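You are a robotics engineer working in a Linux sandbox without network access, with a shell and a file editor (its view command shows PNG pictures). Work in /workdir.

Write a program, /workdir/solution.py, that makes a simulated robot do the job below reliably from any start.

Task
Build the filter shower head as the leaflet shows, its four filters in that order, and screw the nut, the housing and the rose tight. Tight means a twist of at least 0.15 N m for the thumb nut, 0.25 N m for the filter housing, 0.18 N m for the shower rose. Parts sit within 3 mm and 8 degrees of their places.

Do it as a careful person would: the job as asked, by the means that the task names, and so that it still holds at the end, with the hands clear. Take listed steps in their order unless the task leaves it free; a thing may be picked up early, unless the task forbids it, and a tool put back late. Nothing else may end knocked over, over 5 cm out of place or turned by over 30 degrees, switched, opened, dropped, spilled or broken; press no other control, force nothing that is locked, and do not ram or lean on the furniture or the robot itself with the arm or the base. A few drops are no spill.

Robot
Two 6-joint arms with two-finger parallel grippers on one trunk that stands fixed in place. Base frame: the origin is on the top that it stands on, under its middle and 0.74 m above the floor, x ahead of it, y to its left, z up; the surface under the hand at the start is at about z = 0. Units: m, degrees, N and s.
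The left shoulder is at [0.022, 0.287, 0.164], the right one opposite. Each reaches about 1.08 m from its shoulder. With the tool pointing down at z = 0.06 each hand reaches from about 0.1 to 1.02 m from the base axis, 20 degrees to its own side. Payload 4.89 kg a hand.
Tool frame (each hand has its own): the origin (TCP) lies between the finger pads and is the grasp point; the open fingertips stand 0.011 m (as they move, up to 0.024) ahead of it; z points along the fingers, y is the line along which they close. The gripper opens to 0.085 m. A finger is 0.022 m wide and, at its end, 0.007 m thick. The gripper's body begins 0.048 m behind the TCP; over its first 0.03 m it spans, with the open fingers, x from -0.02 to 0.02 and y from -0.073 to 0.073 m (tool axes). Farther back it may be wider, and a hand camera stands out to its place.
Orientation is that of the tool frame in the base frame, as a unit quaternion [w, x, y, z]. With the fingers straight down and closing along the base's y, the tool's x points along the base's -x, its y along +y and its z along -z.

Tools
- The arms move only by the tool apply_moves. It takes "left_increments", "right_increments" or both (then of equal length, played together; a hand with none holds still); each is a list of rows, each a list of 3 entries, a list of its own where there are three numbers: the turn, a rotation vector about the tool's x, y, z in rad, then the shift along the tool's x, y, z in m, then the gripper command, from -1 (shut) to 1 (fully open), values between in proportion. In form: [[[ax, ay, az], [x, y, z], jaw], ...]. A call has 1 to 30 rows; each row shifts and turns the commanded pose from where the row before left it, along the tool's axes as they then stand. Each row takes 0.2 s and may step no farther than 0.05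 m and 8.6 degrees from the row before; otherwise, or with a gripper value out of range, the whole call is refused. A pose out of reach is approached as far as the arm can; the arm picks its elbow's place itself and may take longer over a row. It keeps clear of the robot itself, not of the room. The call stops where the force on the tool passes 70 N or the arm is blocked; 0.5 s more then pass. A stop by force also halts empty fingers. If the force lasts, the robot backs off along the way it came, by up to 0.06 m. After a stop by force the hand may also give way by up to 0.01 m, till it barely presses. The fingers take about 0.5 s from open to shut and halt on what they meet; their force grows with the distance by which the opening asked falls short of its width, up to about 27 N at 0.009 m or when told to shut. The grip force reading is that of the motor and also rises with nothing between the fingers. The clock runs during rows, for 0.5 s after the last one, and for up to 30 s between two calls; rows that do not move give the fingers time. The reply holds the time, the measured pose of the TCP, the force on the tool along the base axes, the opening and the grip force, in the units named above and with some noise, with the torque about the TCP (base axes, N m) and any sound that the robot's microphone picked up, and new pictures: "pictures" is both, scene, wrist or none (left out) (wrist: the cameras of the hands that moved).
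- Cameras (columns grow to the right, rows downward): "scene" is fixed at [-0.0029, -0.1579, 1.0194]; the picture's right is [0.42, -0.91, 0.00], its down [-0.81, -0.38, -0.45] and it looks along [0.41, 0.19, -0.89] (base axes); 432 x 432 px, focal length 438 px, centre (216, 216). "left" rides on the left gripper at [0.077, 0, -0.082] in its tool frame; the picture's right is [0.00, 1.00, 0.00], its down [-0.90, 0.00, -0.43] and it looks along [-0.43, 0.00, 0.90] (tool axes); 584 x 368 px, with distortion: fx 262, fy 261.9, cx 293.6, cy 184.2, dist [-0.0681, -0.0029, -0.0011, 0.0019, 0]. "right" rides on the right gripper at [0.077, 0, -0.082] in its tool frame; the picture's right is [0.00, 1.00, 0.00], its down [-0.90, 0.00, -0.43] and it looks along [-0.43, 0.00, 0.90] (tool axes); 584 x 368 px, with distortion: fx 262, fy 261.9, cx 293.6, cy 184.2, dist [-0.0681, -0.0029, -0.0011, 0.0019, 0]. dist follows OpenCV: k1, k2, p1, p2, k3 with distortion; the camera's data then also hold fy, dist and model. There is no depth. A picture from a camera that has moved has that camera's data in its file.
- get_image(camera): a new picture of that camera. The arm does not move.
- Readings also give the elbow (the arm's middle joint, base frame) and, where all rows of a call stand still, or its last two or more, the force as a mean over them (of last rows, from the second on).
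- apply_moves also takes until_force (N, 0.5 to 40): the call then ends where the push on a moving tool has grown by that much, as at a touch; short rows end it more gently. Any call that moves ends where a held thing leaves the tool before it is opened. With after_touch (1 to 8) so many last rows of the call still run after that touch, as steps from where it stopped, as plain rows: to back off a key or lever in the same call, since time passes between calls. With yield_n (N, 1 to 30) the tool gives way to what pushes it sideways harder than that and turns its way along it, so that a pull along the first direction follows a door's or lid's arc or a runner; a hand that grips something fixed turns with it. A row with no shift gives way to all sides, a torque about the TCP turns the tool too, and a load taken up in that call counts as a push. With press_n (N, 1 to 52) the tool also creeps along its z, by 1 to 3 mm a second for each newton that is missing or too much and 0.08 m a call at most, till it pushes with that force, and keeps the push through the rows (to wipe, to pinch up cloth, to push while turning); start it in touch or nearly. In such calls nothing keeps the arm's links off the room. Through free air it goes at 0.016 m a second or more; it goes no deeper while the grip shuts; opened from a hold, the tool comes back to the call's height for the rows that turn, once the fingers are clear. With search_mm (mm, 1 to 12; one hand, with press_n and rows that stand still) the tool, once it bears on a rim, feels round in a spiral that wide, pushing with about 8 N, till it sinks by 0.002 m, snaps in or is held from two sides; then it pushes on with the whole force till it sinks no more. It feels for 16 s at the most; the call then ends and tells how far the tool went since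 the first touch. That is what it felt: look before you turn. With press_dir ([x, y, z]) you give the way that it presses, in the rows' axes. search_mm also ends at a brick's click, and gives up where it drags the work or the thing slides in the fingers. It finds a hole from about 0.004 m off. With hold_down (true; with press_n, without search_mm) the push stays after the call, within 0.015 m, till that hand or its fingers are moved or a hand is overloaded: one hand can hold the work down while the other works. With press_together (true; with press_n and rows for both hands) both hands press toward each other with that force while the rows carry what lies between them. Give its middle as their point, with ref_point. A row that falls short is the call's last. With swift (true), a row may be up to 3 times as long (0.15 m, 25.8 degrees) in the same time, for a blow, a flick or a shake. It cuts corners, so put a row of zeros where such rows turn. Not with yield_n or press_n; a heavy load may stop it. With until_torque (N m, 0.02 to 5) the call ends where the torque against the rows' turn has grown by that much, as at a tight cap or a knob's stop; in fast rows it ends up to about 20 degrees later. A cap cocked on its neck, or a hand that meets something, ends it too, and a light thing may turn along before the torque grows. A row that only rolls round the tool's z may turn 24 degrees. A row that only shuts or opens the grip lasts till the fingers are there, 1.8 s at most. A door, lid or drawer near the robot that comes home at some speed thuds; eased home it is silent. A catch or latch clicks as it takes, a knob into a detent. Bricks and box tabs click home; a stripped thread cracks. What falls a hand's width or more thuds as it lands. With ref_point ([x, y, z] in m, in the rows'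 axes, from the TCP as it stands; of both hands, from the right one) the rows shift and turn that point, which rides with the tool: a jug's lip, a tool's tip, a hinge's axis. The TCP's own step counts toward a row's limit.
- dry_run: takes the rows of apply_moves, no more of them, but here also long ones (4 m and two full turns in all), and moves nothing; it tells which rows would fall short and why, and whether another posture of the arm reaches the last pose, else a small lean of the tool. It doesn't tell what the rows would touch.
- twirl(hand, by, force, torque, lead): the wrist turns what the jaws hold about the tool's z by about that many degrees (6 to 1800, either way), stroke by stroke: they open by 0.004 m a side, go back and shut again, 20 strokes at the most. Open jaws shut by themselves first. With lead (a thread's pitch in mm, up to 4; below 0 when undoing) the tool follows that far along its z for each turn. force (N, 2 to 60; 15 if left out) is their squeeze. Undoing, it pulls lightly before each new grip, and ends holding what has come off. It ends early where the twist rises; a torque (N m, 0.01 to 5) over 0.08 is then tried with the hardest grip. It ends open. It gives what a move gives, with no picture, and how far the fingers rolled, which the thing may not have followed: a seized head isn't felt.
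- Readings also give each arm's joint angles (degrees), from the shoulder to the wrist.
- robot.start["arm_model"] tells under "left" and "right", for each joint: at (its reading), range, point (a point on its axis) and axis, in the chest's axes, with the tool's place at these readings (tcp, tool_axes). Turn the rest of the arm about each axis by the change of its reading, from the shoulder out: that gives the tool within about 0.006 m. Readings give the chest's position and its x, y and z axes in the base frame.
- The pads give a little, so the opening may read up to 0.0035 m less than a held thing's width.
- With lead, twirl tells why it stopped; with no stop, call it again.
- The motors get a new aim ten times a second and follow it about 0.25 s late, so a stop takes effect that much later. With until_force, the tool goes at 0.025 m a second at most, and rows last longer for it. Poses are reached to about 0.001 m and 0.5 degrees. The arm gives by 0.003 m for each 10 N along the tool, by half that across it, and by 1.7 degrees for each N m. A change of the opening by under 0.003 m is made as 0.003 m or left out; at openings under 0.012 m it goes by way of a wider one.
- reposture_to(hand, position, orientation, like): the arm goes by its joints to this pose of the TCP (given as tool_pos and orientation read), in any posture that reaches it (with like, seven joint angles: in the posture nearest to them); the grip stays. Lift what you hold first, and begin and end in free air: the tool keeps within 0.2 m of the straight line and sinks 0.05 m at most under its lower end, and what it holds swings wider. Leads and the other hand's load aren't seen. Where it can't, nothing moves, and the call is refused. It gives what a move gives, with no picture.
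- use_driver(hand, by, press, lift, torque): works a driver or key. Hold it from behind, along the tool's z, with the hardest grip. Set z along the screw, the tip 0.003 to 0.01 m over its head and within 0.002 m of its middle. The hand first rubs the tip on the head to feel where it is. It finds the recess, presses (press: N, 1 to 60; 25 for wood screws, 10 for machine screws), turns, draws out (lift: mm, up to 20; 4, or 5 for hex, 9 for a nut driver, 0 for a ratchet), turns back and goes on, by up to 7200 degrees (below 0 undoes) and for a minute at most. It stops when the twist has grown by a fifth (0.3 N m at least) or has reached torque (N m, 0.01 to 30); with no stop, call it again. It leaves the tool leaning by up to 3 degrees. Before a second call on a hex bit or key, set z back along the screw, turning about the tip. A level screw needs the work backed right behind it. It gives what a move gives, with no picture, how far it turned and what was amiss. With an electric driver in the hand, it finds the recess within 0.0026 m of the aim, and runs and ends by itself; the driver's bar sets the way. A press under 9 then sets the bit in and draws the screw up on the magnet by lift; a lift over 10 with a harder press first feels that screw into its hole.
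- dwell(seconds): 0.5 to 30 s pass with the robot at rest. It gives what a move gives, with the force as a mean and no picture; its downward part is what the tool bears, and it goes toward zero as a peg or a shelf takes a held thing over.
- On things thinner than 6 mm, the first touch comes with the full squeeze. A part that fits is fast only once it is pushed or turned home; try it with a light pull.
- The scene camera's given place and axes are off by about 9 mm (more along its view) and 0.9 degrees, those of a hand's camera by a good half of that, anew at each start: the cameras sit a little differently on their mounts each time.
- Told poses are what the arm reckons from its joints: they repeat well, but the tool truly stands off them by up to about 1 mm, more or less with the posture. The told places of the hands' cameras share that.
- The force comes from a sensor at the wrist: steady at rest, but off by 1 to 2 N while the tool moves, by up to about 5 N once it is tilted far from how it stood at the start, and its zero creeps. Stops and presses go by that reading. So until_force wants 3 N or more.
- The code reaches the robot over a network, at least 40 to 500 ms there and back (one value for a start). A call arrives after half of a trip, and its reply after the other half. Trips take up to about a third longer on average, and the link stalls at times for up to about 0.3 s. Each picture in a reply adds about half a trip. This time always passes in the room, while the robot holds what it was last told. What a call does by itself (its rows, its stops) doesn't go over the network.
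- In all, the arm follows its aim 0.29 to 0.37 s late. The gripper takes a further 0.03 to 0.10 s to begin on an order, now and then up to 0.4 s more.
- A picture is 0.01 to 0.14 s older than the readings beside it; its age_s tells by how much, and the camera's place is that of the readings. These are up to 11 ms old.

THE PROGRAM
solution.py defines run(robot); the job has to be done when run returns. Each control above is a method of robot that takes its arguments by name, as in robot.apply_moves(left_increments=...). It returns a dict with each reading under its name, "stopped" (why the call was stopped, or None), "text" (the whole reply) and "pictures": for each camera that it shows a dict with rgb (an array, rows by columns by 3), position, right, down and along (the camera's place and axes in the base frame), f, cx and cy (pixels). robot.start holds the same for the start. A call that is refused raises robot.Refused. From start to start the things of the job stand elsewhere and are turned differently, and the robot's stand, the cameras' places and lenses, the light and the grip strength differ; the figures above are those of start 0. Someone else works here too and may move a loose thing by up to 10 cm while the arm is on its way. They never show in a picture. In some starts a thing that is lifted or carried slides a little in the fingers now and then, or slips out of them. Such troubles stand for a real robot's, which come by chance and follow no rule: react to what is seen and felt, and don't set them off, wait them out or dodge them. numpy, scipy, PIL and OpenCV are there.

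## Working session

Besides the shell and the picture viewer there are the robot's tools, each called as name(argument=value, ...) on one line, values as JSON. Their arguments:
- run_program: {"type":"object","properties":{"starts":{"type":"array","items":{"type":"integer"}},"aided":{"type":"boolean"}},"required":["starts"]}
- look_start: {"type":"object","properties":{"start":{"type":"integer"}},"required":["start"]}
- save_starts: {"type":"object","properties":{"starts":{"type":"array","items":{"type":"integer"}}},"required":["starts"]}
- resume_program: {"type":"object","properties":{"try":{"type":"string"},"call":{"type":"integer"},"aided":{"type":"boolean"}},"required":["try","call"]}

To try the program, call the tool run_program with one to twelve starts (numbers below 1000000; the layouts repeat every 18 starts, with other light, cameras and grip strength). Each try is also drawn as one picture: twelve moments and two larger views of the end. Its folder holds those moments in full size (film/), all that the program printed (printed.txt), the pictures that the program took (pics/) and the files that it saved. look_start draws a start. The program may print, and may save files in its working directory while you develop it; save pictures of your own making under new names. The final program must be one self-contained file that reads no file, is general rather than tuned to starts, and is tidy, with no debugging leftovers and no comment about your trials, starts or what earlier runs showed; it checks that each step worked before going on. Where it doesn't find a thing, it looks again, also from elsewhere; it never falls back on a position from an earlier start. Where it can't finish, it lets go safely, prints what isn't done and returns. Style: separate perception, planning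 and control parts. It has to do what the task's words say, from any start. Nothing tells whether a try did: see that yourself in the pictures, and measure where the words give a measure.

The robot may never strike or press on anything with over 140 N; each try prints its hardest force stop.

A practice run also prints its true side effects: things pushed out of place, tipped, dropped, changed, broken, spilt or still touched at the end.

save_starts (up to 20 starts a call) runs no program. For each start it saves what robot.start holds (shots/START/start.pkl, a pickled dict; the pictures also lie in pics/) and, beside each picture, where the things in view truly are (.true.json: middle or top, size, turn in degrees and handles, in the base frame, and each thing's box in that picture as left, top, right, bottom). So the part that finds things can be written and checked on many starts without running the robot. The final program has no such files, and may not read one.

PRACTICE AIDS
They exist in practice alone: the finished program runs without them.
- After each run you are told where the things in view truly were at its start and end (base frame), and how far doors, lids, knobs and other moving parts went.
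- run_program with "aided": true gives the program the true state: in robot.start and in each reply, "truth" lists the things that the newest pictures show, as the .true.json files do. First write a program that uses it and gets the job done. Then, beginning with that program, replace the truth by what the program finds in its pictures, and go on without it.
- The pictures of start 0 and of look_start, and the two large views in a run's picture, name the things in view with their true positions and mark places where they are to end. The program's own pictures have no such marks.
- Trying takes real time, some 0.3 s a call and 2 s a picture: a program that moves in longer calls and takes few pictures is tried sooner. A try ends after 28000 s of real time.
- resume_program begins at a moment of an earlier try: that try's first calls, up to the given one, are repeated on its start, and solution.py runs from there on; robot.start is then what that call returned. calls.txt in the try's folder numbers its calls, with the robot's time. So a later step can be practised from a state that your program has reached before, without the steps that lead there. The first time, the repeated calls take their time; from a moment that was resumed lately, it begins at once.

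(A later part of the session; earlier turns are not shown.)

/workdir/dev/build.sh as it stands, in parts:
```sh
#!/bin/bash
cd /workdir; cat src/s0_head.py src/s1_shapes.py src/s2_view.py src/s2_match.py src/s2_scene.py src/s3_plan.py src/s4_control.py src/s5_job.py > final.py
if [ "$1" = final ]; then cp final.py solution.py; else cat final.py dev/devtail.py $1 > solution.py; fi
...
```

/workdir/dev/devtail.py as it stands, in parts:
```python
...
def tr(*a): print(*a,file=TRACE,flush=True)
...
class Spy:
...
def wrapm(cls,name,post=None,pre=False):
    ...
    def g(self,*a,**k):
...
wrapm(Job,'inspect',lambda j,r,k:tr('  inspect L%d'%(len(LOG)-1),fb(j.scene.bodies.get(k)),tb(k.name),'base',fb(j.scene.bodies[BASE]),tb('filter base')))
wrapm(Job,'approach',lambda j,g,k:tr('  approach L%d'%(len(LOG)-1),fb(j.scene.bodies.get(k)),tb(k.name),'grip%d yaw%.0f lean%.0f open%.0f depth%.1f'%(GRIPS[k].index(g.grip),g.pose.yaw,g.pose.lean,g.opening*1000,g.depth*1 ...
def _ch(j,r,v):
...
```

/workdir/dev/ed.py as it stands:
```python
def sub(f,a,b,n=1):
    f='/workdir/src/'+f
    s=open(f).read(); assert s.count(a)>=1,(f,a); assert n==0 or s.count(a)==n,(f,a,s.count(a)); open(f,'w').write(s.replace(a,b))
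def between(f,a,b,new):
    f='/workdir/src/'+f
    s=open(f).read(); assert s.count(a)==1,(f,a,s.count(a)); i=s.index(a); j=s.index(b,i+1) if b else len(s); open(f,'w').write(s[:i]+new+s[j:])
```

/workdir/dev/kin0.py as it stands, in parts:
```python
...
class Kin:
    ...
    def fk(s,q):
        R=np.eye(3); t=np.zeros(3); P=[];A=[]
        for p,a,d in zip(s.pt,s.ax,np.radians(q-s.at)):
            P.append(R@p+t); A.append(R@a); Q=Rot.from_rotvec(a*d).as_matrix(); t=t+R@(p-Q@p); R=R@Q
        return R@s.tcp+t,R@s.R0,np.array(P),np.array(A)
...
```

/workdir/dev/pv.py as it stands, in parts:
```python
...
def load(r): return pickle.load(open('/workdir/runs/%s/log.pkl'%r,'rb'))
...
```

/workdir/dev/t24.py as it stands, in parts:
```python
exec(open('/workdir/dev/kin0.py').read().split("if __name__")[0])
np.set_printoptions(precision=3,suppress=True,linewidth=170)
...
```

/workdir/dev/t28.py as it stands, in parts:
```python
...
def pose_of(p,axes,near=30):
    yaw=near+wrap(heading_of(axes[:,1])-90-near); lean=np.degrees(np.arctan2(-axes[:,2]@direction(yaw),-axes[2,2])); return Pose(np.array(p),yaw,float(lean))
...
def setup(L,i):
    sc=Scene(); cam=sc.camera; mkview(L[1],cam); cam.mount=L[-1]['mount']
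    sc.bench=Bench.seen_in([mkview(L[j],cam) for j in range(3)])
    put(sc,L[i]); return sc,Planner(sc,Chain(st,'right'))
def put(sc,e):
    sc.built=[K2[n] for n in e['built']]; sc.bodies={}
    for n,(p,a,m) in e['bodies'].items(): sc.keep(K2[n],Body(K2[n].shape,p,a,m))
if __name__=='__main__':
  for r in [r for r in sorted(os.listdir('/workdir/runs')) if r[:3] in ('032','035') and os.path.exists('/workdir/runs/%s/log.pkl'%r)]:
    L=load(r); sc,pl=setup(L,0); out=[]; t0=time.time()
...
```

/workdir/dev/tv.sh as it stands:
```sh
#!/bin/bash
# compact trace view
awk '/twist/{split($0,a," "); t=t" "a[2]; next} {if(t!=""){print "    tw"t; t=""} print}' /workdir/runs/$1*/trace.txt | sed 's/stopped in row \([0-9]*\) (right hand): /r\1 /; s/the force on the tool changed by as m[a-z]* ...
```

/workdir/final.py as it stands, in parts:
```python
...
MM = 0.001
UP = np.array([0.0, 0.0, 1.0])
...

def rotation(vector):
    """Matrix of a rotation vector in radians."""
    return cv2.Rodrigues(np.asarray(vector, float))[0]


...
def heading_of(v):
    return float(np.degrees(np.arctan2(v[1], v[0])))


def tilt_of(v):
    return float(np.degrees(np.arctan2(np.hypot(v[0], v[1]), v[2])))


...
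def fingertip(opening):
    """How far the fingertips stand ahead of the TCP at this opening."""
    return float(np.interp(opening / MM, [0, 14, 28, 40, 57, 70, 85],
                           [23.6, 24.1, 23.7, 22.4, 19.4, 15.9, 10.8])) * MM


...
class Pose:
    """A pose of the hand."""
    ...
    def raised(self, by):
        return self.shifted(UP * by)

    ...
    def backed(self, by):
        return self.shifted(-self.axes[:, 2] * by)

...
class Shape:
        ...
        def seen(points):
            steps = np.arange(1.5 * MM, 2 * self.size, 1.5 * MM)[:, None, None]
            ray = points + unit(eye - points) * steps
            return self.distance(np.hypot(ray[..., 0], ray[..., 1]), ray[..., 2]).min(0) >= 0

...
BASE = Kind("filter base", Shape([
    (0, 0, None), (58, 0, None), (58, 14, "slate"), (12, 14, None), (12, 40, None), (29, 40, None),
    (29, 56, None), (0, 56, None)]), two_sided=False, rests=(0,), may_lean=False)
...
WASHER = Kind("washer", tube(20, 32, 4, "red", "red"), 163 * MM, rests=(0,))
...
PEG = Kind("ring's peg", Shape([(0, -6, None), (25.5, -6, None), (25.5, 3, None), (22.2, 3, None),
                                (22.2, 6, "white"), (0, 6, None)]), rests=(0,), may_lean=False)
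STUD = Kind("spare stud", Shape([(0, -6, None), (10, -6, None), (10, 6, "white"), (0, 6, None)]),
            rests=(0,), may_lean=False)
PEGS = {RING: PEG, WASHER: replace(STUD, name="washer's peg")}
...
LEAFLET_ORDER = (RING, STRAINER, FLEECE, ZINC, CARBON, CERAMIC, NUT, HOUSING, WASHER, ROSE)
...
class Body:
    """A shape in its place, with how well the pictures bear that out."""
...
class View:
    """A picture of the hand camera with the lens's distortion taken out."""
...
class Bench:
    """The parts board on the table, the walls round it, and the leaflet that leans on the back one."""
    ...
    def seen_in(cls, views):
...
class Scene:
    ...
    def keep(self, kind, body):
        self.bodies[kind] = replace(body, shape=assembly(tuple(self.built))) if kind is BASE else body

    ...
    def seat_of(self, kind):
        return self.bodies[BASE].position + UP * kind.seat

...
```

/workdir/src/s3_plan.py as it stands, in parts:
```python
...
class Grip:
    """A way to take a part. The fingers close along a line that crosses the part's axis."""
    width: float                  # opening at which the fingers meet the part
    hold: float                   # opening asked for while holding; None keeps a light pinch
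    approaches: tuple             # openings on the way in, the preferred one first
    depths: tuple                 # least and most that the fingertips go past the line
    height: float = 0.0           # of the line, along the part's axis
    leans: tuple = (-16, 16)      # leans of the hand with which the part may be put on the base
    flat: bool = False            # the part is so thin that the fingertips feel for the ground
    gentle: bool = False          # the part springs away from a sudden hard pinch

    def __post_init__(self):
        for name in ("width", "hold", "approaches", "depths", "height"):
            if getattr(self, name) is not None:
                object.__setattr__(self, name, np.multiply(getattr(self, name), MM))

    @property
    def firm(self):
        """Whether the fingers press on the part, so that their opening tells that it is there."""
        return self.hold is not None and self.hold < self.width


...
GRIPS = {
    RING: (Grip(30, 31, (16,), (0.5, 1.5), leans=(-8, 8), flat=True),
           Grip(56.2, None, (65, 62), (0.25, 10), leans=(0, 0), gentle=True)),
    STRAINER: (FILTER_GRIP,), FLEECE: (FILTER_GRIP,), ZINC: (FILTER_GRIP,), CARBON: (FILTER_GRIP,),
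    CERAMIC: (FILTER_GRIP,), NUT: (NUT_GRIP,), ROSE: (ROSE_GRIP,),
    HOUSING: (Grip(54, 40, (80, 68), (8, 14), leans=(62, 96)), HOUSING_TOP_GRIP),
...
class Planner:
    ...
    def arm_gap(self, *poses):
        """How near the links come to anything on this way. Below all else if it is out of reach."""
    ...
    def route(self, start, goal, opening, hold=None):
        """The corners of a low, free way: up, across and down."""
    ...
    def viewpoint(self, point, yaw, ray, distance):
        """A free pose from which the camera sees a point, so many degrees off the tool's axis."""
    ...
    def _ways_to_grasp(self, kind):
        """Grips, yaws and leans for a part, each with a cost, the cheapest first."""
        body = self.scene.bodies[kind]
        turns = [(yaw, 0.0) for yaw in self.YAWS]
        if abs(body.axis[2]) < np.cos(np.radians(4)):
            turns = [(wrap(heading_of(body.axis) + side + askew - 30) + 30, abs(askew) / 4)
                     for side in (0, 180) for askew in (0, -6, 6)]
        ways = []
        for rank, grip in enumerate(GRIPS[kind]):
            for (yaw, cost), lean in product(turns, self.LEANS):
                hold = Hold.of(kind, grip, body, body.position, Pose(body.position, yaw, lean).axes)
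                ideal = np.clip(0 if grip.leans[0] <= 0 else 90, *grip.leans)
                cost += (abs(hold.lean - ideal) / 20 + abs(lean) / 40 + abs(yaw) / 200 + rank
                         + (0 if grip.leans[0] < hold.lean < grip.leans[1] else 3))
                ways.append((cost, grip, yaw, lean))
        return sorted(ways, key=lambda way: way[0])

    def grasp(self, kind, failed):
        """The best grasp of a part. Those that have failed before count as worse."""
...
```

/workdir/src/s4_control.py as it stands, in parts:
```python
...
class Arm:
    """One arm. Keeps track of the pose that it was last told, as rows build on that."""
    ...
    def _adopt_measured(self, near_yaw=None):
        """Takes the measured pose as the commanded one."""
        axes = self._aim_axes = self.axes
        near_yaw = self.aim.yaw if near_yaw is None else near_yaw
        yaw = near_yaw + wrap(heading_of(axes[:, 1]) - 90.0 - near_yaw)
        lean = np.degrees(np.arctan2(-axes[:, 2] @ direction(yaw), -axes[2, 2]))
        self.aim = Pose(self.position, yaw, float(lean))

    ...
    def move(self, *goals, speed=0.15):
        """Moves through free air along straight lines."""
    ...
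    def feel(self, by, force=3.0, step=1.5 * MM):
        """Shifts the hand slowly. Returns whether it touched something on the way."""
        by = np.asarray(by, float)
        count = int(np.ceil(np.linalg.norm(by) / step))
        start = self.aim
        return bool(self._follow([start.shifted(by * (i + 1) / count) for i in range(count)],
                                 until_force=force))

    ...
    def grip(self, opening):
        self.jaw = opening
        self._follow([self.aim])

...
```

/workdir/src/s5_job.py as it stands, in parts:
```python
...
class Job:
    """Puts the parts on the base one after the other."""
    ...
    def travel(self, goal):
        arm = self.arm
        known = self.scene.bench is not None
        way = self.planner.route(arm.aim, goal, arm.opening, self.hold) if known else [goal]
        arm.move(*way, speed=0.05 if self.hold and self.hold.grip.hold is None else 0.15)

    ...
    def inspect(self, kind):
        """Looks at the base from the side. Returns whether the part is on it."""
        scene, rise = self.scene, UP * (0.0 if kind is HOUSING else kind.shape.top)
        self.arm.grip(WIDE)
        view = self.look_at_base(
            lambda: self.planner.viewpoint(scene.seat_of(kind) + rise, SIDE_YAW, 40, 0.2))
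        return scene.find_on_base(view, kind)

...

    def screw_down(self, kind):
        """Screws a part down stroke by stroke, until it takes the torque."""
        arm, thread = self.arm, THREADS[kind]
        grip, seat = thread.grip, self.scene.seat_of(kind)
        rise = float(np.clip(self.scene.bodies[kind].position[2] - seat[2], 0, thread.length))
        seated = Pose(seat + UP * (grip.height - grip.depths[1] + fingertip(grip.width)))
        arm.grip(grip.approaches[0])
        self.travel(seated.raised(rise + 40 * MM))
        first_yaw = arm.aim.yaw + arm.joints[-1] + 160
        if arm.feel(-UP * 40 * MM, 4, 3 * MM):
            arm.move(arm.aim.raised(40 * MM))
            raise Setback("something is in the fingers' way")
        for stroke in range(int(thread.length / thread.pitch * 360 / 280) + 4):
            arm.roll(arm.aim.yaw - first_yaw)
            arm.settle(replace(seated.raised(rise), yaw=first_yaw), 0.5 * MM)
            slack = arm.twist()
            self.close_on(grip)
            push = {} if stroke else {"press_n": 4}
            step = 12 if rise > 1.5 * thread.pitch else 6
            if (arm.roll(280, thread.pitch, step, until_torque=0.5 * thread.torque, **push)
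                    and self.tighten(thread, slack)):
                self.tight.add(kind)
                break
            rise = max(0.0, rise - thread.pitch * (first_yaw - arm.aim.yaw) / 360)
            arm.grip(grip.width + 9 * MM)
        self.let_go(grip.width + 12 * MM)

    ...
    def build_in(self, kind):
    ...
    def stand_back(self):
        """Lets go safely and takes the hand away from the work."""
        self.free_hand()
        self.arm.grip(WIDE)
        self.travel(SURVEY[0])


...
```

```bash
cd /workdir && cat > dev/t29.py <<'E'
exec(open('/workdir/dev/t28.py').read().split("if __name__")[0])
for r in [r for r in sorted(os.listdir('/workdir/runs')) if r[:3] in ('032','035') and os.path.exists('/workdir/runs/%s/log.pkl'%r)]:
    L=load(r); sc,pl=setup(L,0); out=[]; seen=set()
    for i,e in enumerate(L):
        if e['tag']!='approach': continue
        put(sc,e); kind=LEAFLET_ORDER[len(e['built'])]
        if kind not in sc.bodies: continue
        b=sc.bodies[kind]; key=(kind.name,tuple(np.round(b.position/0.01)))
        if key in seen: continue
        seen.add(key)
        t0=time.time()
        vp=pl.viewpoint(b.position,-45,15,0.24)
        try: g=pl.grasp(kind,[])
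        except Setback as ex: print(r,i,kind.name,b.position*1000,'FAIL',ex); continue
        t1=time.time(); bf=g.pose.backed(0.065); rt=pl.route(vp,bf,0.06); ag=pl.arm_gap(vp,*rt)
        if g.pose.lean or ag<0.04 or len(rt)>5 or t1-t0>1: print(r,'L%d'%i,kind.name,b.position*1000,'t%.0f'%tilt_of(b.axis),'vp',(vp.position-b.position)*1000,'grip',GRIPS[kind].index(g.grip),'yaw%.0f lean%.0f'%(g.pose.yaw,g.pose.lean),'gap %.0f'%(ag*1000),len(rt),'%.1fs %.1fs'%(t1-t0,time.time()-t1))
E
python3 dev/t29.py; dev/tv.sh 035_start283 200 | grep -v '^    tw' | grep -A12 -m1 'blocked' | cut -c1-170
```

```text
032_start252 L10 sealing ring [296.72  79.06  23.  ] t0 vp [ 10.52 -10.52 149.82] grip 1 yaw-11 lean0 gap 133 5 1.4s 0.0s
032_start252 L46 strainer [406.39 118.03  16.  ] t0 vp [ 10.52 -10.52 149.82] grip 0 yaw-11 lean0 gap 194 5 3.5s 0.0s
032_start252 L77 filter housing [ 448.99 -236.6    39.3 ] t90 vp [ 10.52 -10.52 149.82] grip 1 yaw17 lean30 gap 47 5 1.1s 0.0s
032_start252 L80 filter housing [ 419.64 -210.56   64.5 ] t60 vp [ 10.52 -10.52 149.82] grip 0 yaw60 lean30 gap 149 5 0.1s 0.0s
032_start253 L10 sealing ring [294.4   79.38  23.  ] t0 vp [ 10.52 -10.52 149.82] grip 1 yaw-34 lean0 gap 132 5 1.4s 0.0s
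032_start253 L13 sealing ring [294.62 144.92  14.61] t10 vp [ 10.52 -10.52 149.82] grip 1 yaw86 lean0 gap 159 5 2.6s 0.0s
032_start253 L19 strainer [426.43  -2.47  16.  ] t0 vp [ 10.52 -10.52 149.82] grip 0 yaw-56 lean0 gap 134 5 3.2s 0.0s
032_start253 L30 zinc filter [502.78  93.92  15.35] t18 vp [ 10.52 -10.52 149.82] grip 0 yaw-46 lean-10 gap 153 5 0.9s 0.0s
032_start256 L10 sealing ring [295.75  79.3   23.  ] t0 vp [ 10.52 -10.52 149.82] grip 1 yaw-11 lean0 gap 133 5 1.2s 0.0s
032_start256 L17 strainer [443.87   1.44  16.  ] t0 vp [ 10.52 -10.52 149.82] grip 0 yaw-11 lean0 gap 133 5 3.0s 0.0s
032_start256 L50 thumb nut [ 324.55 -149.2    17.5 ] t0 vp [ 10.52 -10.52 149.82] grip 0 yaw56 lean0 gap 113 5 1.5s 0.0s
032_start257 L10 sealing ring [294.66  79.47  23.  ] t0 vp [ 10.52 -10.52 149.82] grip 1 yaw-11 lean0 gap 133 5 1.2s 0.0s
032_start257 L25 strainer [383.77  62.4   16.  ] t0 vp [ 10.52 -10.52 149.82] grip 0 yaw-11 lean0 gap 144 5 2.9s 0.0s
032_start258 L10 sealing ring [294.67  80.33  23.  ] t0 vp [ 10.52 -10.52 149.82] grip 1 yaw-11 lean0 gap 133 5 1.5s 0.0s
032_start258 L17 strainer [ 351.55 -162.04   16.  ] t0 vp [ 10.52 -10.52 149.82] grip 0 yaw56 lean0 gap 129 5 3.8s 0.0s
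032_start258 L22 strainer [322.85 -55.09  88.  ] t4 vp [ 10.52 -10.52 149.82] grip 0 yaw66 lean30 gap 131 5 4.6s 0.0s
032_start258 L23 strainer [318.86 -53.26 102.96] t11 vp [ 10.52 -10.52 149.82] grip 0 yaw-31 lean-25 gap 126 5 1.3s 0.0s
032_start258 L26 strainer [359.7   49.89  16.38] t1 vp [ 10.52 -10.52 149.82] grip 0 yaw11 lean0 gap 130 5 2.9s 0.1s
032_start258 L31 fleece filter [456.42 231.96  20.  ] t0 vp [ 10.52 -10.52 149.82] grip 0 yaw-34 lean0 gap 149 5 1.1s 0.0s
035_start272 L10 sealing ring [245.48 130.43  23.  ] t0 vp [ 10.52 -10.52 149.82] grip 1 yaw-11 lean0 gap 126 5 1.4s 0.0s
035_start272 L19 strainer [354.23 109.32  16.  ] t0 vp [ 10.52 -10.52 149.82] grip 0 yaw-11 lean0 gap 141 5 2.2s 0.0s
035_start272 L29 zinc filter [378.27  12.87  20.  ] t0 vp [ 10.52 -10.52 149.82] grip 0 yaw56 lean0 gap 141 5 1.1s 0.0s
035_start272 L56 washer [ 245.44 -224.22   23.  ] t0 vp [ 10.52 -10.52 149.82] grip 0 yaw-11 lean0 gap 37 5 0.0s 0.0s
035_start273 L10 sealing ring [294.98  80.23  23.  ] t0 vp [ 10.52 -10.52 149.82] grip 1 yaw-11 lean0 gap 133 5 1.5s 0.0s
035_start273 L13 sealing ring [295.47  80.73  23.  ] t0 vp [ 10.52 -10.52 149.82] grip 1 yaw34 lean0 gap 132 5 2.1s 0.1s
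035_start273 L19 strainer [478.98 -91.59  16.  ] t0 vp [ 10.52 -10.52 149.82] grip 0 yaw-11 lean0 gap 145 5 5.2s 0.0s
035_start273 L61 shower rose [ 427.47 -418.68   22.9 ] t63 vp [ 10.52 -10.52 149.82] grip 0 yaw89 lean-10 gap 27 5 0.5s 0.1s
035_start277 L10 sealing ring [294.53  79.13  23.  ] t0 vp [ 10.52 -10.52 149.82] grip 1 yaw-11 lean0 gap 133 5 1.3s 0.0s
035_start277 L18 strainer [441.42 -77.08  16.  ] t0 vp [ 10.52 -10.52 149.82] grip 0 yaw-34 lean0 gap 153 5 4.0s 0.0s
035_start277 L61 washer [ 294.16 -275.24   23.  ] t0 vp [ 10.52 -10.52 149.82] grip 1 yaw-56 lean0 gap 150 5 1.3s 0.0s
035_start277 L65 washer [324.9  -68.06 179.71] t22 vp [ 10.52 -10.52 149.82] grip 1 yaw-36 lean10 gap 119 5 0.4s 0.0s
035_start277 L68 washer [322.65 -64.64 181.15] t38 vp [ 10.52 -10.52 149.82] grip 1 yaw-46 lean30 gap 119 5 0.6s 0.0s
035_start278 L10 sealing ring [295.13  80.88  23.  ] t0 vp [ 10.52 -10.52 149.82] grip 1 yaw11 lean0 gap 132 5 1.2s 0.0s
035_start278 L11 sealing ring [294.99  81.63  23.  ] t0 vp [ 10.52 -10.52 149.82] grip 1 yaw-79 lean0 gap 132 5 3.5s 0.0s
035_start278 L17 strainer [460.94 -75.09  16.  ] t0 vp [ 10.52 -10.52 149.82] grip 0 yaw34 lean0 gap 162 5 4.7s 0.0s
035_start278 L18 strainer [461.03 -74.76  16.  ] t0 vp [ 10.52 -10.52 149.82] grip 0 yaw34 lean0 gap 162 5 3.5s 0.0s
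035_start278 L45 ceramic filter [509.8  217.9   18.64] t40 vp [ 10.52 -10.52 149.82] grip 0 yaw1 lean20 gap 34 5 0.8s 0.0s
035_start278 L64 thumb nut [ 444.39 -299.6    17.5 ] t0 vp [ 10.52 -10.52 149.82] grip 0 yaw34 lean-10 gap 117 5 1.1s 0.0s
035_start279 L10 sealing ring [245.31  80.95  23.  ] t0 vp [ 10.52 -10.52 149.82] grip 1 yaw-11 lean0 gap 127 5 2.2s 0.0s
035_start279 L11 sealing ring [244.83  81.63  23.  ] t0 vp [ 10.52 -10.52 149.82] grip 1 yaw-56 lean0 gap 127 5 2.4s 0.0s
035_start279 L14 sealing ring [268.54  74.94  14.  ] t0 vp [ 10.52 -10.52 149.82] grip 1 yaw-11 lean0 gap 128 5 2.8s 0.0s
035_start279 L17 sealing ring [267.27  75.94  14.  ] t0 vp [ 10.52 -10.52 149.82] grip 1 yaw-11 lean0 gap 128 5 2.8s 0.0s
035_start279 L23 strainer [307.7  150.84  16.  ] t0 vp [ 10.52 -10.52 149.82] grip 0 yaw-11 lean0 gap 194 5 3.4s 0.0s
035_start279 L28 fleece filter [467.13 236.02  16.01] t24 vp [ 10.52 -10.52 149.82] grip 0 yaw-0 lean10 gap 71 5 0.2s 0.0s
035_start279 L39 fleece filter [467.64 235.9   14.4 ] t24 vp [ 10.52 -10.52 149.82] grip 0 yaw1 lean10 gap 71 5 0.2s 0.0s
035_start283 L10 sealing ring [244.56  80.78  23.  ] t0 vp [ 10.52 -10.52 149.82] grip 1 yaw-11 lean0 gap 127 5 1.6s 0.0s
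035_start283 L17 strainer [393.28 -67.88  16.  ] t0 vp [ 10.52 -10.52 149.82] grip 0 yaw-34 lean0 gap 154 5 3.7s 0.0s
035_start283 L23 fleece filter [460.04 249.13  18.18] t32 vp [ 10.52 -10.52 149.82] grip 0 yaw0 lean20 gap 26 5 0.2s 0.0s
    stop#109 {} r11 the arm was blocked; the commanded pos [500.8 250.3 167.0] [-0.9, 0.4, 1.6] [-0.09, -0.24, 0.04] {'the right forearm leant on something, up to 29 N': 
  !! pick #109 the arm was stopped: r11 the arm was blocked; the commanded pose is now the measured one
survey #109 t289 fleece filter
    stop#111 {} r2 the arm was blocked (forearm on somethi [499.9 251.6 169.1] [-0.8, 0.1, 1.3] [-0.04, -0.22, 0.02] {'the right forearm leant on something, up to 34 N': 
  !! survey #111 the arm was stopped: r2 the arm was blocked (forearm on something outside); the commanded pose is now the measured one
survey #111 t292 fleece filter
  inspect L27 None T[461.0 248.0 18.0] t33 base [274.8 -59.9 12.0] t0 m0.39 T[275.0 -60.0 88.0] t0
  found [460.2 249.5 18.1] t34 m0.67 T[461.0 248.0 18.0] t33
pick #122 t318 fleece filter
    stop#126 {} r11 the arm was blocked; the commanded pos [500.7 250.7 165.7] [-0.9, 0.1, 1.7] [-0.04, -0.25, 0.01] {'the right forearm leant on something, up to 35 N': 
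  !! pick #126 the arm was stopped: r11 the arm was blocked; the commanded pose is now the measured one
survey #126 t329 fleece filter
    stop#128 {} r2 the arm was blocked (forearm on somethi [500.8 250.9 167.0] [-0.8, -0.5, 1.6] [0.02, -0.23, -0.01] {'the right forearm leant on something, up to 33 N':
```

```bash
cd /workdir && cat > dev/t30.py <<'E'
exec(open('/workdir/dev/t28.py').read().split("if __name__")[0])
exec(open('/workdir/dev/kin0.py').read().split("if __name__")[0].replace('def rotation','def rotation_k'))
K=Kin(st,'right')
for r,q in (('035_start283',[41.3,64.7,14.9,56.8,70.9,37.4]),('035_start273',[-35.1,-10.2,123.3,97.9,77.6,38.2]),('035_start278',[38.4,62.0,36.1,74.8,71.3,35.4])):
    t,R,P,A=K.fk(np.array(q)); L=load(r); sc,pl=setup(L,12); po=pose_of(t,R); print(r,po.position,po.yaw,po.lean,pl.arm_gap(po))
E
python3 dev/t30.py; dev/tv.sh 035_start277 220 | grep -v '^    tw' | sed -n '/thumb nut$/,$p' | cut -c1-220
```

```text
035_start283 [0.5002 0.2504 0.1666] -0.05313421419845099 29.407962012400823 -0.019833568164719553
035_start273 [ 0.4283 -0.452   0.1739] -74.9715865157464 19.520468429616614 -0.008992947404493815
035_start278 [0.5276 0.2205 0.058 ] -1.0563620388383583 29.538241330767164 0.006646337210527695
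pick #212 t487 thumb nut
  approach L44 [323.3 -367.8 17.5] t0 m0.64 T[324.0 -367.0 18.0] t0 grip0 yaw11 lean0 open42 depth3.0
    stop#221 {'until_force': 5} r10 touch [323.4 -367.6 75.7] [-0.3, 0.5, 1.3] [-0.03, -0.02, 0.0]
  !! pick #222 something is in the fingers' way
survey #222 t508 thumb nut
  inspect L48 None T? base [325.0 -61.6 12.0] t0 m0.36 T[325.0 -60.0 88.0] t0
  found [323.1 -367.7 17.5] t0 m0.22 T?
pick #233 t536 thumb nut
  approach L50 [323.5 -367.5 17.5] t0 m0.60 T[324.0 -367.0 18.0] t0 grip0 yaw-79 lean10 open42 depth2.0
  hold L51 [0.7 -0.8 22.5] lean9.8 side0.0 m0.43 T[0.8 -0.4 23.0] t0 w27.9 g23.5
put_on #250 t570
  hold L52 [0.9 -0.7 22.5] lean9.8 side0.0 m0.50 T[0.4 0.2 22.8] t10 w27.9 g23.4
  base [324.1 -60.7 12.0] t0 m0.45 T[325.0 -60.0 88.0] t0
    stop#256 {'until_force': 3} r8 touch [328.6 -62.1 188.8] [-0.2, 1.0, 0.6] [-0.05, 0.0, -0.02]
  lower True below entry 2.7 over seat 9.3 [-0.2  1.   0.6]
  inspect L53 [325.0 -61.4 165.5] t0 m0.59 T[325.0 -60.0 166.0] t0 base [325.0 -61.8 12.0] t0 m0.39 T[325.0 -60.0 88.0] t0
screw_down #261 t593 thumb nut
    stop#318 {'until_torque': 0.075} r3 torque [324.9 -62.0 177.1] [-0.5, 0.2, -0.1] [-0.02, 0.05, -0.07]
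  inspect L54 [324.5 -62.8 156.8] t0 m0.59 T[325.0 -62.0 157.0] t0 base [324.0 -63.7 12.0] t0 m0.36 T[325.0 -62.0 88.0] t0
pick #333 t784 filter housing
  approach L56 [469.2 -182.9 39.3] t90 m0.29 T[469.0 -181.0 39.0] t90 grip0 yaw174 lean0 open80 depth14.0
  hold L57 [-0.0 1.3 6.5] lean90.0 side-0.0 m0.25 T[0.3 -0.0 6.9] t90 w53.2 g39.6
put_on #350 t821
  hold L58 [1.4 0.3 6.5] lean90.0 side-0.0 m0.25 T[1.2 0.5 6.6] t90 w53.2 g39.7
  base [324.2 -62.5 12.0] t0 m0.45 T[325.0 -62.0 88.0] t0
    stop#361 {'until_force': 5} r4 touch [327.8 -67.4 136.3] [3.1, 5.3, -2.5] [0.13, 0.1, 0.23]
  lower True below entry 83.8 over seat 8.2 [ 3.1  5.3 -2.5]
  inspect L59 [324.8 -63.1 134.9] t0 m0.44 T[325.0 -61.0 135.0] t0 base [324.0 -64.0 12.0] t0 m0.36 T[325.0 -61.0 88.0] t0
screw_down #367 t868 filter housing
    stop#398 {'until_torque': 0.125} r13 torque [324.5 -65.1 170.6] [-1.7, 0.6, 1.5] [-0.14, 0.16, -0.17]
  inspect L60 [324.2 -66.1 128.5] t0 m0.39 T[324.0 -64.0 129.0] t0 base [323.5 -66.3 12.0] t0 m0.37 T[324.0 -64.0 88.0] t0
pick #407 t969 washer
  approach L62 [293.6 -275.7 23.0] t0 m0.75 T[295.0 -275.0 23.0] t0 grip1 yaw-56 lean0 open42 depth1.3
put_on #422 t1000
  hold L63 [-0.4 -0.1 19.7] lean-0.2 side0.0 m0.41 T[0.3 0.4 19.0] t2 w31.9 g2.0
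  base [325.1 -65.2 12.0] t0 m0.29 T[324.0 -64.0 88.0] t0
  lower True below entry 9.9 over seat 4.1 [-2.2  0.   3. ]
  inspect L64 [324.9 -68.1 179.7] t22 m0.28 T[324.0 -65.0 183.0] t24 base [323.9 -66.2 12.0] t0 m0.32 T[324.0 -64.0 88.0] t0
pick #437 t1033 washer
  approach L69 [323.0 -64.7 181.3] t19 m0.77 T[324.0 -65.0 183.0] t24 grip1 yaw149 lean-10 open42 depth1.3
put_on #464 t1094
  hold L70 [0.0 -0.8 19.7] lean9.1 side0.0 m0.46 T[1.3 0.5 18.0] t13 w31.9 g1.7
  base [323.0 -65.3 12.0] t0 m0.40 T[324.0 -64.0 88.0] t0
  lower True below entry 9.0 over seat 5.0 [1.3 1.4 2.1]
  inspect L71 [324.0 -68.3 178.3] t28 m0.54 T[322.0 -64.0 183.0] t31 base [323.4 -65.8 12.0] t0 m0.36 T[324.0 -64.0 88.0] t0
pick #478 t1124 shower rose
  approach L73 [312.3 -322.4 33.0] t0 m0.38 T[313.0 -322.0 33.0] t0 grip0 yaw-11 lean0 open75 depth19.0
  hold L74 [0.6 -0.5 12.5] lean0.1 side-0.0 m0.19 T[-0.7 0.7 12.4] t0 w57.6 g40.1
put_on #494 t1156
  hold L75 [0.3 -0.5 12.5] lean0.1 side0.0 m0.23 T[0.1 -0.4 12.9] t0 w57.6 g39.6
  base [323.0 -65.1 12.0] t0 m0.33 T[324.0 -64.0 88.0] t0
    stop#501 {'until_force': 3} r11 touch [323.3 -64.0 216.1] [-0.2, 3.1, 0.4] [-0.24, 0.03, -0.02]
  lower True below entry 4.4 over seat 5.6 [-0.2  3.1  0.4]
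  inspect L76 [323.0 -63.9 205.1] t0 m0.43 T[324.0 -64.0 203.0] t0 base [322.8 -63.8 12.0] t0 m0.41 T[324.0 -64.0 88.0] t0
screw_down #506 t1180 shower rose
    stop#534 {'until_torque': 0.09} r13 torque [323.4 -64.2 212.1] [-0.2, 0.2, 0.5] [-0.11, -0.02, -0.15]
  inspect L77 [322.3 -64.0 199.1] t0 m0.45 T[323.0 -64.0 198.0] t0 base [321.9 -64.2 12.0] t0 m0.37 T[323.0 -64.0 88.0] t0
```

```bash
cd /workdir && for r in runs/03[125]*; do [ -f $r/trace.txt ] && { echo "== $r"; awk '/^pick.*washer/{f=1} /^pick.*shower rose/{f=0} f' $r/trace.txt | grep -v twist | cut -c1-175 | sed 's/stopped in row \([0-9]*\) (right hand): /r\1 /; s/the force on the tool changed by as m[a-z]*/touch/'; }; done
```

```text
== runs/031_start126
== runs/032_start252
pick #537 t1172 washer
  approach L87 [296.3 -276.2 23.0] t0 m0.81 T[295.0 -276.0 23.0] t0 grip0 yaw-11 lean0 open44 depth9.0
  hold L88 [2.2 -0.3 13.1] lean-0.1 side-0.0 m0.42 T[1.8 -0.5 12.6] t0 w31.1 g12.4
put_on #564 t1216
  hold L89 [1.1 -0.3 13.1] lean-0.1 side-0.0 m0.40 T[2.2 0.1 13.1] t0 w31.1 g12.4
  base [329.2 -64.0 12.0] t0 m0.36 T[328.0 -63.0 88.0] t0
  lower True below entry 5.1 over seat 8.9 [0.1 0.6 0.8]
  inspect L90 [329.7 -63.0 175.8] t0 m0.35 T[329.0 -63.0 175.0] t0 base [329.1 -62.7 12.0] t0 m0.38 T[328.0 -63.0 88.0] t0
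== runs/032_start253
pick #433 t922 washer
  approach L59 [293.8 -275.4 23.0] t0 m0.84 T[295.0 -275.0 23.0] t0 grip0 yaw-11 lean0 open44 depth9.0
  hold L60 [-0.3 -0.5 15.0] lean0.1 side0.0 m0.39 T[-1.9 -0.2 14.7] t0 w31.2 g11.1
put_on #459 t964
  hold L61 [-3.3 -1.0 18.7] lean0.1 side0.0 m0.47 T[-1.9 0.2 15.8] t0 w31.2 g10.9
  base [322.2 -65.0 12.0] t0 m0.41 T[323.0 -65.0 88.0] t0
    stop#466 {'until_force': 3} r11 touch [320.2 -62.2 203.8] [0.4, -1.0, 0.7] [0.09, 0.05, 0.03] {}
    stop#467 {'press_n': 5, 'search_mm': 3} r2 it sank and bears again, or is held fro [321.2 -63.3 197.1] [0.7, -0.5, 1.4] [0.08, 0.03, 0.02] {'th
  lower True below entry 10.6 over seat 3.4 [ 0.7 -0.5  1.4]
  inspect L62 [323.2 -66.5 173.2] t0 m0.34 T[323.0 -65.0 175.0] t0 base [322.9 -66.5 12.0] t0 m0.38 T[323.0 -65.0 88.0] t0
== runs/032_start254
== runs/032_start256
pick #437 t927 washer
  approach L63 [295.7 -276.0 23.0] t0 m0.78 T[295.0 -276.0 23.0] t0 grip0 yaw-11 lean0 open44 depth9.0
  hold L64 [0.1 0.3 14.2] lean-0.1 side-0.0 m0.29 T[0.4 -0.1 13.7] t0 w31.3 g10.8
put_on #464 t969
  hold L65 [0.2 0.6 14.2] lean-0.1 side-0.0 m0.37 T[1.0 0.0 13.7] t0 w31.3 g10.7
  base [328.0 -64.2 12.0] t0 m0.42 T[328.0 -64.0 88.0] t0
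  lower True below entry 6.1 over seat 7.9 [ 0.8  1.1 -1.2]
  inspect L66 [328.0 -65.6 172.7] t0 m0.25 T[327.0 -64.0 175.0] t0 base [328.4 -65.6 12.0] t0 m0.37 T[328.0 -64.0 88.0] t0
== runs/032_start257
pick #471 t1061 washer
  approach L63 [294.4 -275.9 23.0] t0 m0.79 T[295.0 -276.0 23.0] t0 grip0 yaw-11 lean0 open44 depth9.0
  hold L64 [-0.2 0.1 13.8] lean-0.1 side-0.0 m0.28 T[-0.7 0.3 13.5] t0 w31.3 g8.9
put_on #492 t1099
  hold L65 [-0.3 0.0 13.8] lean-0.1 side-0.0 m0.35 T[-0.5 0.3 13.9] t0 w31.3 g8.2
  base [325.2 -62.8 12.0] t0 m0.45 T[326.0 -62.0 88.0] t0
    stop#500 {'until_force': 3} r10 touch [324.4 -62.9 200.3] [0.8, 1.2, -0.4] [-0.05, 0.02, 0.01] {'head pan, til
  lower True below entry 2.5 over seat 11.5 [ 0.8  1.2 -0.4]
  inspect L66 [325.6 -63.5 172.9] t0 m0.28 T[325.0 -63.0 175.0] t0 base [325.8 -63.6 12.0] t0 m0.39 T[326.0 -62.0 88.0] t0
== runs/032_start258
pick #493 t977 washer
  approach L70 [294.6 -274.1 23.0] t0 m0.75 T[295.0 -275.0 23.0] t0 grip0 yaw-11 lean0 open44 depth9.0
  hold L71 [0.1 0.0 13.7] lean0.2 side-0.0 m0.26 T[-0.6 -0.1 13.3] t0 w31.1 g9.9
put_on #520 t1016
  hold L72 [-0.2 0.2 13.7] lean0.2 side-0.0 m0.33 T[-0.4 -0.4 13.0] t0 w31.1 g9.1
  base [320.4 -62.5 12.0] t0 m0.37 T[321.0 -63.0 88.0] t0
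  lower True below entry 5.5 over seat 8.5 [-0.3  0.3  0.6]
  inspect L73 [320.7 -63.3 173.5] t0 m0.29 T[321.0 -64.0 175.0] t0 base [321.6 -63.4 12.0] t0 m0.35 T[321.0 -63.0 88.0] t0
== runs/035_start272
pick #401 t839 washer
  approach L57 [245.7 -224.3 23.0] t0 m0.78 T[245.0 -225.0 23.0] t0 grip0 yaw-11 lean0 open44 depth9.0
  hold L58 [-0.3 1.3 14.2] lean0.1 side0.0 m0.47 T[0.8 0.2 12.8] t0 w31.2 g10.0
put_on #429 t880
  hold L59 [-0.2 1.5 14.2] lean0.1 side0.0 m0.41 T[-0.1 -0.3 13.4] t0 w31.2 g9.7
  base [276.9 -10.5 12.0] t0 m0.44 T[277.0 -11.0 88.0] t0
  lower True below entry 5.1 over seat 8.9 [ 0.  -0.5  0. ]
  inspect L60 [277.1 -11.5 173.3] t0 m0.33 T[276.0 -11.0 175.0] t0 base [277.5 -11.5 12.0] t0 m0.37 T[277.0 -11.0 88.0] t0
== runs/035_start273
pick #401 t996 washer
  approach L57 [294.5 -274.2 23.0] t0 m0.79 T[295.0 -275.0 23.0] t0 grip0 yaw-11 lean0 open44 depth9.0
  hold L58 [1.2 1.5 14.4] lean-0.1 side0.0 m0.35 T[0.4 0.3 14.1] t0 w31.3 g8.2
put_on #422 t1037
  hold L59 [1.2 1.1 14.4] lean-0.1 side0.0 m0.44 T[0.8 0.1 14.3] t0 w31.3 g9.0
  base [324.3 -60.8 12.0] t0 m0.39 T[325.0 -62.0 88.0] t0
  lower True below entry 5.9 over seat 8.1 [0.6 0.4 0.4]
  inspect L60 [325.9 -61.8 172.9] t0 m0.31 T[325.0 -62.0 175.0] t0 base [325.5 -62.1 12.0] t0 m0.39 T[325.0 -62.0 88.0] t0
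== runs/035_start277
pick #407 t969 washer
  approach L62 [293.6 -275.7 23.0] t0 m0.75 T[295.0 -275.0 23.0] t0 grip1 yaw-56 lean0 open42 depth1.3
put_on #422 t1000
  hold L63 [-0.4 -0.1 19.7] lean-0.2 side0.0 m0.41 T[0.3 0.4 19.0] t2 w31.9 g2.0
  base [325.1 -65.2 12.0] t0 m0.29 T[324.0 -64.0 88.0] t0
  lower True below entry 9.9 over seat 4.1 [-2.2  0.   3. ]
  inspect L64 [324.9 -68.1 179.7] t22 m0.28 T[324.0 -65.0 183.0] t24 base [323.9 -66.2 12.0] t0 m0.32 T[324.0 -64.0 88.0] t0
pick #437 t1033 washer
  approach L69 [323.0 -64.7 181.3] t19 m0.77 T[324.0 -65.0 183.0] t24 grip1 yaw149 lean-10 open42 depth1.3
put_on #464 t1094
  hold L70 [0.0 -0.8 19.7] lean9.1 side0.0 m0.46 T[1.3 0.5 18.0] t13 w31.9 g1.7
  base [323.0 -65.3 12.0] t0 m0.40 T[324.0 -64.0 88.0] t0
  lower True below entry 9.0 over seat 5.0 [1.3 1.4 2.1]
  inspect L71 [324.0 -68.3 178.3] t28 m0.54 T[322.0 -64.0 183.0] t31 base [323.4 -65.8 12.0] t0 m0.36 T[324.0 -64.0 88.0] t0
== runs/035_start278
pick #507 t1091 washer
  approach L79 [294.9 -273.7 23.0] t0 m0.78 T[295.0 -275.0 23.0] t0 grip0 yaw-11 lean0 open44 depth9.0
  hold L80 [1.0 1.7 14.1] lean0.0 side-0.0 m0.39 T[0.0 0.2 14.6] t0 w31.2 g11.1
put_on #528 t1124
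  hold L81 [1.5 2.1 14.1] lean0.0 side0.0 m0.46 T[-0.1 0.5 14.6] t0 w31.2 g10.9
  base [324.3 -60.4 12.0] t0 m0.38 T[324.0 -62.0 88.0] t0
    stop#534 {'until_force': 3} r10 touch [324.6 -62.6 201.1] [-0.7, 0.4, 1.0] [-0.01, -0.18, 0.01] {'hardest pres
  lower True below entry 2.0 over seat 12.0 [-0.7  0.4  1. ]
  inspect L82 [325.8 -61.4 173.2] t0 m0.33 T[325.0 -61.0 175.0] t0 base [324.9 -61.8 12.0] t0 m0.42 T[324.0 -62.0 88.0] t0
== runs/035_start279
pick #547 t1310 washer
  approach L88 [244.9 -273.8 23.0] t0 m0.79 T[245.0 -275.0 23.0] t0 grip0 yaw-11 lean0 open44 depth9.0
  hold L89 [1.1 1.4 19.3] lean-0.0 side-0.0 m0.39 T[0.8 -0.2 19.3] t0 w31.1 g15.5
put_on #575 t1359
  hold L90 [1.2 1.5 19.3] lean-0.0 side-0.0 m0.42 T[0.3 0.6 19.7] t0 w31.1 g15.1
  base [273.3 -59.9 12.0] t0 m0.39 T[274.0 -61.0 88.0] t0
  lower True below entry 10.0 over seat 4.0 [ 0.1 -0.4  1.3]
  inspect L91 [273.7 -61.3 173.3] t0 m0.29 T[273.0 -62.0 175.0] t0 base [274.3 -60.9 12.0] t0 m0.36 T[274.0 -61.0 88.0] t0
== runs/035_start283
```

```bash
cd /workdir && cat dev/e22.py; cat dev/e20.py | head -40; sed -n 430,440p runs/035_start277/calls.txt
```

```text
def run(robot):
    s=robot.start
    print(s['text'][:1500])
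    r=robot.get_image(camera='scene')
    from PIL import Image
    Image.fromarray(np.asarray(r['pictures']['scene']['rgb'])).save('scene.png')
def run(robot):
    x=Y(robot); A=x.A; n='shower rose'; T=x.T; st=lambda: Y.st(x,n)
    L=Arm(robot,'left'); print(A.aim.position,A.aim.yaw,A.aim.lean,A.joints,A.opening,L.position)
    try:
        A.aim=replace(A.aim,yaw=A.joints[0]-A.joints[-1]); A._adopt_measured()
        A.grip(0.075); A.move(A.aim.at_height(0.30),Pose(np.array([0.41,-0.15,0.29]),0,15)); x.snap('s')
        B=np.array(T['filter base']['centre'])*[1,1,0]; print(T[n],B)
        c=np.array(T[n]['centre']); g=Pose(np.array([c[0],c[1],c[2]+0.021-0.028+fingertip(0.057)]))
        A.move(g.at_height(0.25),g.raised(0.04)); print(A.feel([0,0,-0.04],4,3*MM)); A.grip(0.04); A.move(g.at_height(0.25)); print(st())
        p=Pose(B+UP*0.25,150); A.move(p); A.settle(p); print(st())
        print(A.feel([0,0,-0.06],4,2*MM),st())
        tot=0
        for i in range(9):
            y0=A.aim.yaw; s=A.roll(300,lead=0.0015,until_torque=0.25,press_n=5); tot+=y0-A.aim.yaw; A.rest(3)
            print(i,round(tot),s,st(),A.moment.round(2),round(A.position[2],4),A.reply['stopped'])
            A._adopt_measured()
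            A.grip(0.066); 
            if s and i>0: break
            A.roll(A.aim.yaw-150); A.grip(0.04)
        A.move(A.aim.raised(0.05)); print(st(),T['washer'],T['filter base'])
    finally: x.save()
430 1020.2 s apply_moves
431 1023.4 s apply_moves
432 1025.0 s apply_moves
433 1026.3 s apply_moves
434 1027.9 s apply_moves
435 1029.4 s apply_moves
436 1031.7 s apply_moves
437 1033.1 s apply_moves
438 1035.8 s apply_moves
439 1037.2 s apply_moves
440 1039.5 s apply_moves
```

```bash
cd /workdir && python3 - <<'E'
exec(open('dev/ed.py').read())
sub('s3_plan.py','''                cost += (abs(hold.lean - ideal) / 20 + abs(lean) / 40 + abs(yaw) / 200 + rank
                         + (0 if grip.leans[0] < hold.lean < grip.leans[1] else 3))
''','''                cost += (abs(hold.lean - ideal) / 20 + abs(lean) / 40 + abs(yaw) / 200
                         + (3 if grip.hold is None else rank)
                         + (0 if grip.leans[0] < hold.lean < grip.leans[1] else 3))
''')
sub('s5_job.py','''    def screw_down(self, kind):''','''    def press_washer(self):
        """Pushes a washer that hangs askew down the housing's neck with the fingertips."""
        arm, scene, opening = self.arm, self.scene, 24 * MM
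        pose = Pose(scene.seat_of(WASHER) + UP * (WASHER.shape.top + fingertip(opening)),
                    heading_of(scene.bodies[WASHER].axis) % 180 - 90)
        arm.grip(opening)
        self.travel(pose.raised(25 * MM))
        arm.feel(-UP * 24 * MM, 8)
        arm.move(pose.raised(25 * MM), speed=0.03)
        self.inspect(WASHER)

    def screw_down(self, kind):''')
E
cat > dev/resume.py <<'E'

def restore(robot,run,n):
    """Job with the state logged in a run at its last picture up to call n."""
    L=pickle.load(open('/workdir/runs/%s/log.pkl'%run,'rb')); j=Job(robot); sc=j.scene
    K={k.name:k for k in LEAFLET_ORDER+(BASE,STUD,PEG,PEGS[WASHER])}
    mk=lambda e: View(e['P'],e['p'],e['R'],e['w'],sc.camera)
    mk(L[0]); sc.camera.mount=L[-1]['mount']; sc.bench=Bench.seen_in([mk(e) for e in L[:3]])
    e=[e for e in L if e['n']<=n][-1]; sc.built=[K[x] for x in e['built']]
    for name,(p,a,m) in e['bodies'].items(): sc.keep(K[name],Body(K[name].shape,p,a,m))
    a=j.arm; a._adopt_measured(a.joints[0]-a.joints[-1])
    return j
def go_on(j,upto=None):
    try:
        for kind in LEAFLET_ORDER[len(j.scene.built):upto]: j.build_in(kind)
    except Setback as e: print('Stopped',e)
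    j.stand_back()
E
cat > dev/e23.py <<'E'
exec(open('/workdir/dev/resume.py').read())
def _run(robot):
    j=restore(robot,'035_start277',437)
    j.inspect(WASHER)
    for i in range(2):
        j.press_washer()
        if tilt_of(j.scene.bodies[WASHER].axis)<8: break
E
cat >> dev/devtail.py <<'E'
_roll=Arm.roll
def roll(a,angle,*p,**k):
    r=_roll(a,angle,*p,**k)
    if angle==2.5: tr('    twist %.2f'%a.moment[2])
    return r
Arm.roll=roll
wrapm(Job,'tighten',lambda j,r,t,s:tr('  tighten',r,'slack %.2f'%s))
wrapm(Job,'press_washer',None,True)
E
dev/build.sh dev/e23.py
```

```text
(no output)
```

resume_program(try="035_start277", call=437, aided=true)

```text
start 277: the program ran to its end; ended at 1058 s after 10 calls; force stops 0; side effects: none; picture: runs/039_start277/film.png
truly, at the start (base frame, m): sealing ring middle [0.295, 0.08, 0.023], turned -90.0 degrees; strainer middle [0.442, -0.076, 0.016], turned -78.0 degrees; fleece filter middle [0.36, 0.2, 0.02], turned -123.0 degrees; zinc filter middle [0.48, 0.137, 0.02], turned 50.0 degrees; carbon filter middle [0.295, 0.175, 0.02], turned -90.0 degrees; ceramic filter middle [0.471, 0.234, 0.02], turned 99.0 degrees; filter housing middle [0.47, -0.176, 0.039], turned -174.0 degrees; shower rose middle [0.374, -0.293, 0.033], turned 29.0 degrees; shower head leaflet middle [0.64, -0.06, 0.133], turned -90.0 degrees; shower parts board middle [0.375, -0.06, 0.012], turned -90.0 degrees; filter base middle [0.325, -0.06, 0.088], turned -90.0 degrees
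truly, at the end (base frame, m): sealing ring middle [0.323, -0.065, 0.07], turned -111.0 degrees; strainer middle [0.323, -0.065, 0.084], turned -109.0 degrees; fleece filter middle [0.323, -0.065, 0.096], turned -144.0 degrees; zinc filter middle [0.324, -0.065, 0.112], turned 28.0 degrees; carbon filter middle [0.324, -0.064, 0.128], turned -115.0 degrees; ceramic filter middle [0.324, -0.065, 0.144], turned 71.0 degrees; washer middle [0.324, -0.064, 0.175], turned -61.0 degrees; filter housing middle [0.324, -0.064, 0.129], turned -64.0 degrees; shower rose middle [0.313, -0.322, 0.033], turned 33.0 degrees; filter base middle [0.324, -0.064, 0.088], turned -95.0 degrees; shower parts board middle [0.375, -0.06, 0.012], turned -90.0 degrees; shower head leaflet middle [0.64, -0.06, 0.133], turned -90.0 degrees
calls 10 pics 2 t1058 cpu1
```

```bash
cd /workdir && dev/tv.sh 039_start277 220; dev/tv.sh 035_start277 220 | sed -n '1,60p' | grep -v '^    tw' | cut -c1-200 | tail -45
```

```text
  inspect L0 [325.0 -67.9 179.7] t23 m0.28 T[324.0 -65.0 183.0] t24 base [324.1 -66.0 12.0] t0 m0.34 T[324.0 -64.0 88.0] t0
press_washer #3 t1038
  inspect L1 [323.8 -65.5 173.6] t0 m0.33 T[324.0 -64.0 175.0] t0 base [323.3 -66.1 12.0] t0 m0.36 T[324.0 -64.0 88.0] t0
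  filter housing [468.8 -176.7 39.3] t90 m0.39 
pick #21 t52 sealing ring
  approach L12 [294.2 79.4 23.0] t0 m0.62 T[295.0 80.0 23.0] t0 grip1 yaw-11 lean0 open65 depth9.5
put_down #42 t122
    stop#44 {'until_force': 3} r8 touch [369.6 70.6 32.6] [-0.3, 0.6, 0.8] [-0.05, -0.04, -0.01]
pick #46 t132 sealing ring
  approach L14 [369.9 69.9 14.0] t0 m0.73 T[370.0 70.0 14.0] t0 grip0 yaw-11 lean0 open16 depth0.8
    stop#56 {'until_force': 4} r11 touch [370.1 70.1 36.9] [0.2, 0.1, 0.7] [-0.01, 0.02, 0.0]
  hold L15 [1.0 -0.0 22.9] lean-0.2 side-0.0 m0.28 T[0.3 -0.0 22.7] t1 w31.2 g0.2
put_on #59 t158
  hold L16 [0.6 -0.6 22.9] lean-0.2 side0.0 m0.29 T[-0.3 0.4 22.9] t1 w31.2 g0.1
  base [324.4 -60.7 12.0] t0 m0.61 T[325.0 -60.0 88.0] t0
  lower True below entry 70.2 over seat 25.8 [-0.3  0.2 -0.1]
  inspect L17 [326.3 -61.5 70.0] t0 m0.62 T[326.0 -60.0 70.0] t0 base [324.8 -61.5 12.0] t0 m0.37 T[325.0 -60.0 88.0] t0
pick #74 t191 strainer
  approach L19 [441.6 -76.7 16.0] t0 m0.56 T[442.0 -76.0 16.0] t0 grip0 yaw-11 lean0 open52 depth2.5
  hold L20 [-0.2 -0.6 19.8] lean-0.0 side0.0 m0.51 T[-0.6 0.4 19.8] t0 w39.5 g23.0
put_on #87 t223
  hold L21 [-0.3 -0.8 19.8] lean-0.0 side0.0 m0.42 T[-0.3 -0.1 19.9] t0 w39.1 g22.7
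  base [324.3 -60.6 12.0] t0 m0.53 T[325.0 -60.0 88.0] t0
  lower True below entry 70.6 over seat 13.4 [0.  0.2 0. ]
  inspect L22 [324.5 -61.5 83.5] t0 m0.31 T[325.0 -60.0 84.0] t0 base [325.1 -61.9 12.0] t0 m0.40 T[325.0 -60.0 88.0] t0
pick #98 t249 fleece filter
  approach L24 [360.0 199.3 20.0] t0 m0.73 T[360.0 200.0 20.0] t0 grip0 yaw-11 lean0 open52 depth6.5
  hold L25 [-0.1 -0.5 15.7] lean0.2 side-0.0 m0.48 T[0.1 0.3 15.6] t0 w39.5 g22.4
put_on #114 t281
  hold L26 [-0.1 -0.9 15.7] lean0.2 side-0.0 m0.46 T[0.3 0.2 15.7] t0 w39.5 g22.7
  base [324.4 -60.7 12.0] t0 m0.48 T[325.0 -60.0 88.0] t0
  lower True below entry 70.5 over seat 5.5 [-0.2  0.4  0.8]
  inspect L27 [324.6 -62.1 95.3] t0 m0.31 T[324.0 -60.0 96.0] t0 base [325.0 -61.7 12.0] t0 m0.42 T[325.0 -60.0 88.0] t0
pick #128 t312 zinc filter
  approach L29 [479.9 136.1 20.0] t0 m0.60 T[480.0 137.0 20.0] t0 grip0 yaw-11 lean0 open52 depth6.5
  hold L30 [0.1 -0.3 15.3] lean-0.1 side0.0 m0.55 T[-0.1 0.2 15.7] t0 w40.1 g23.5
put_on #143 t342
  hold L31 [0.1 -0.6 15.3] lean-0.1 side-0.0 m0.51 T[-0.6 0.4 14.8] t0 w40.1 g23.3
  base [324.5 -60.5 12.0] t0 m0.46 T[325.0 -60.0 88.0] t0
  lower True below entry 57.8 over seat 2.2 [-0.2  0.8 -0.5]
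  inspect L32 [324.8 -61.1 111.7] t0 m0.41 T[325.0 -60.0 112.0] t0 base [325.0 -61.7 12.0] t0 m0.42 T[325.0 -60.0 88.0] t0
pick #155 t370 carbon filter
  approach L34 [294.9 174.3 20.0] t0 m0.65 T[295.0 175.0 20.0] t0 grip0 yaw-11 lean0 open52 depth6.5
  hold L35 [-0.2 -0.7 15.4] lean0.2 side-0.0 m0.44 T[-0.3 0.4 14.9] t0 w39.1 g19.5
put_on #171 t401
  hold L36 [-0.4 -0.6 15.4] lean0.2 side-0.0 m0.46 T[-0.6 0.7 15.1] t0 w39.1 g19.5
  base [324.5 -60.7 12.0] t0 m0.47 T[325.0 -60.0 88.0] t0
  lower True below entry 41.8 over seat 2.2 [0.3 0.1 0. ]
```

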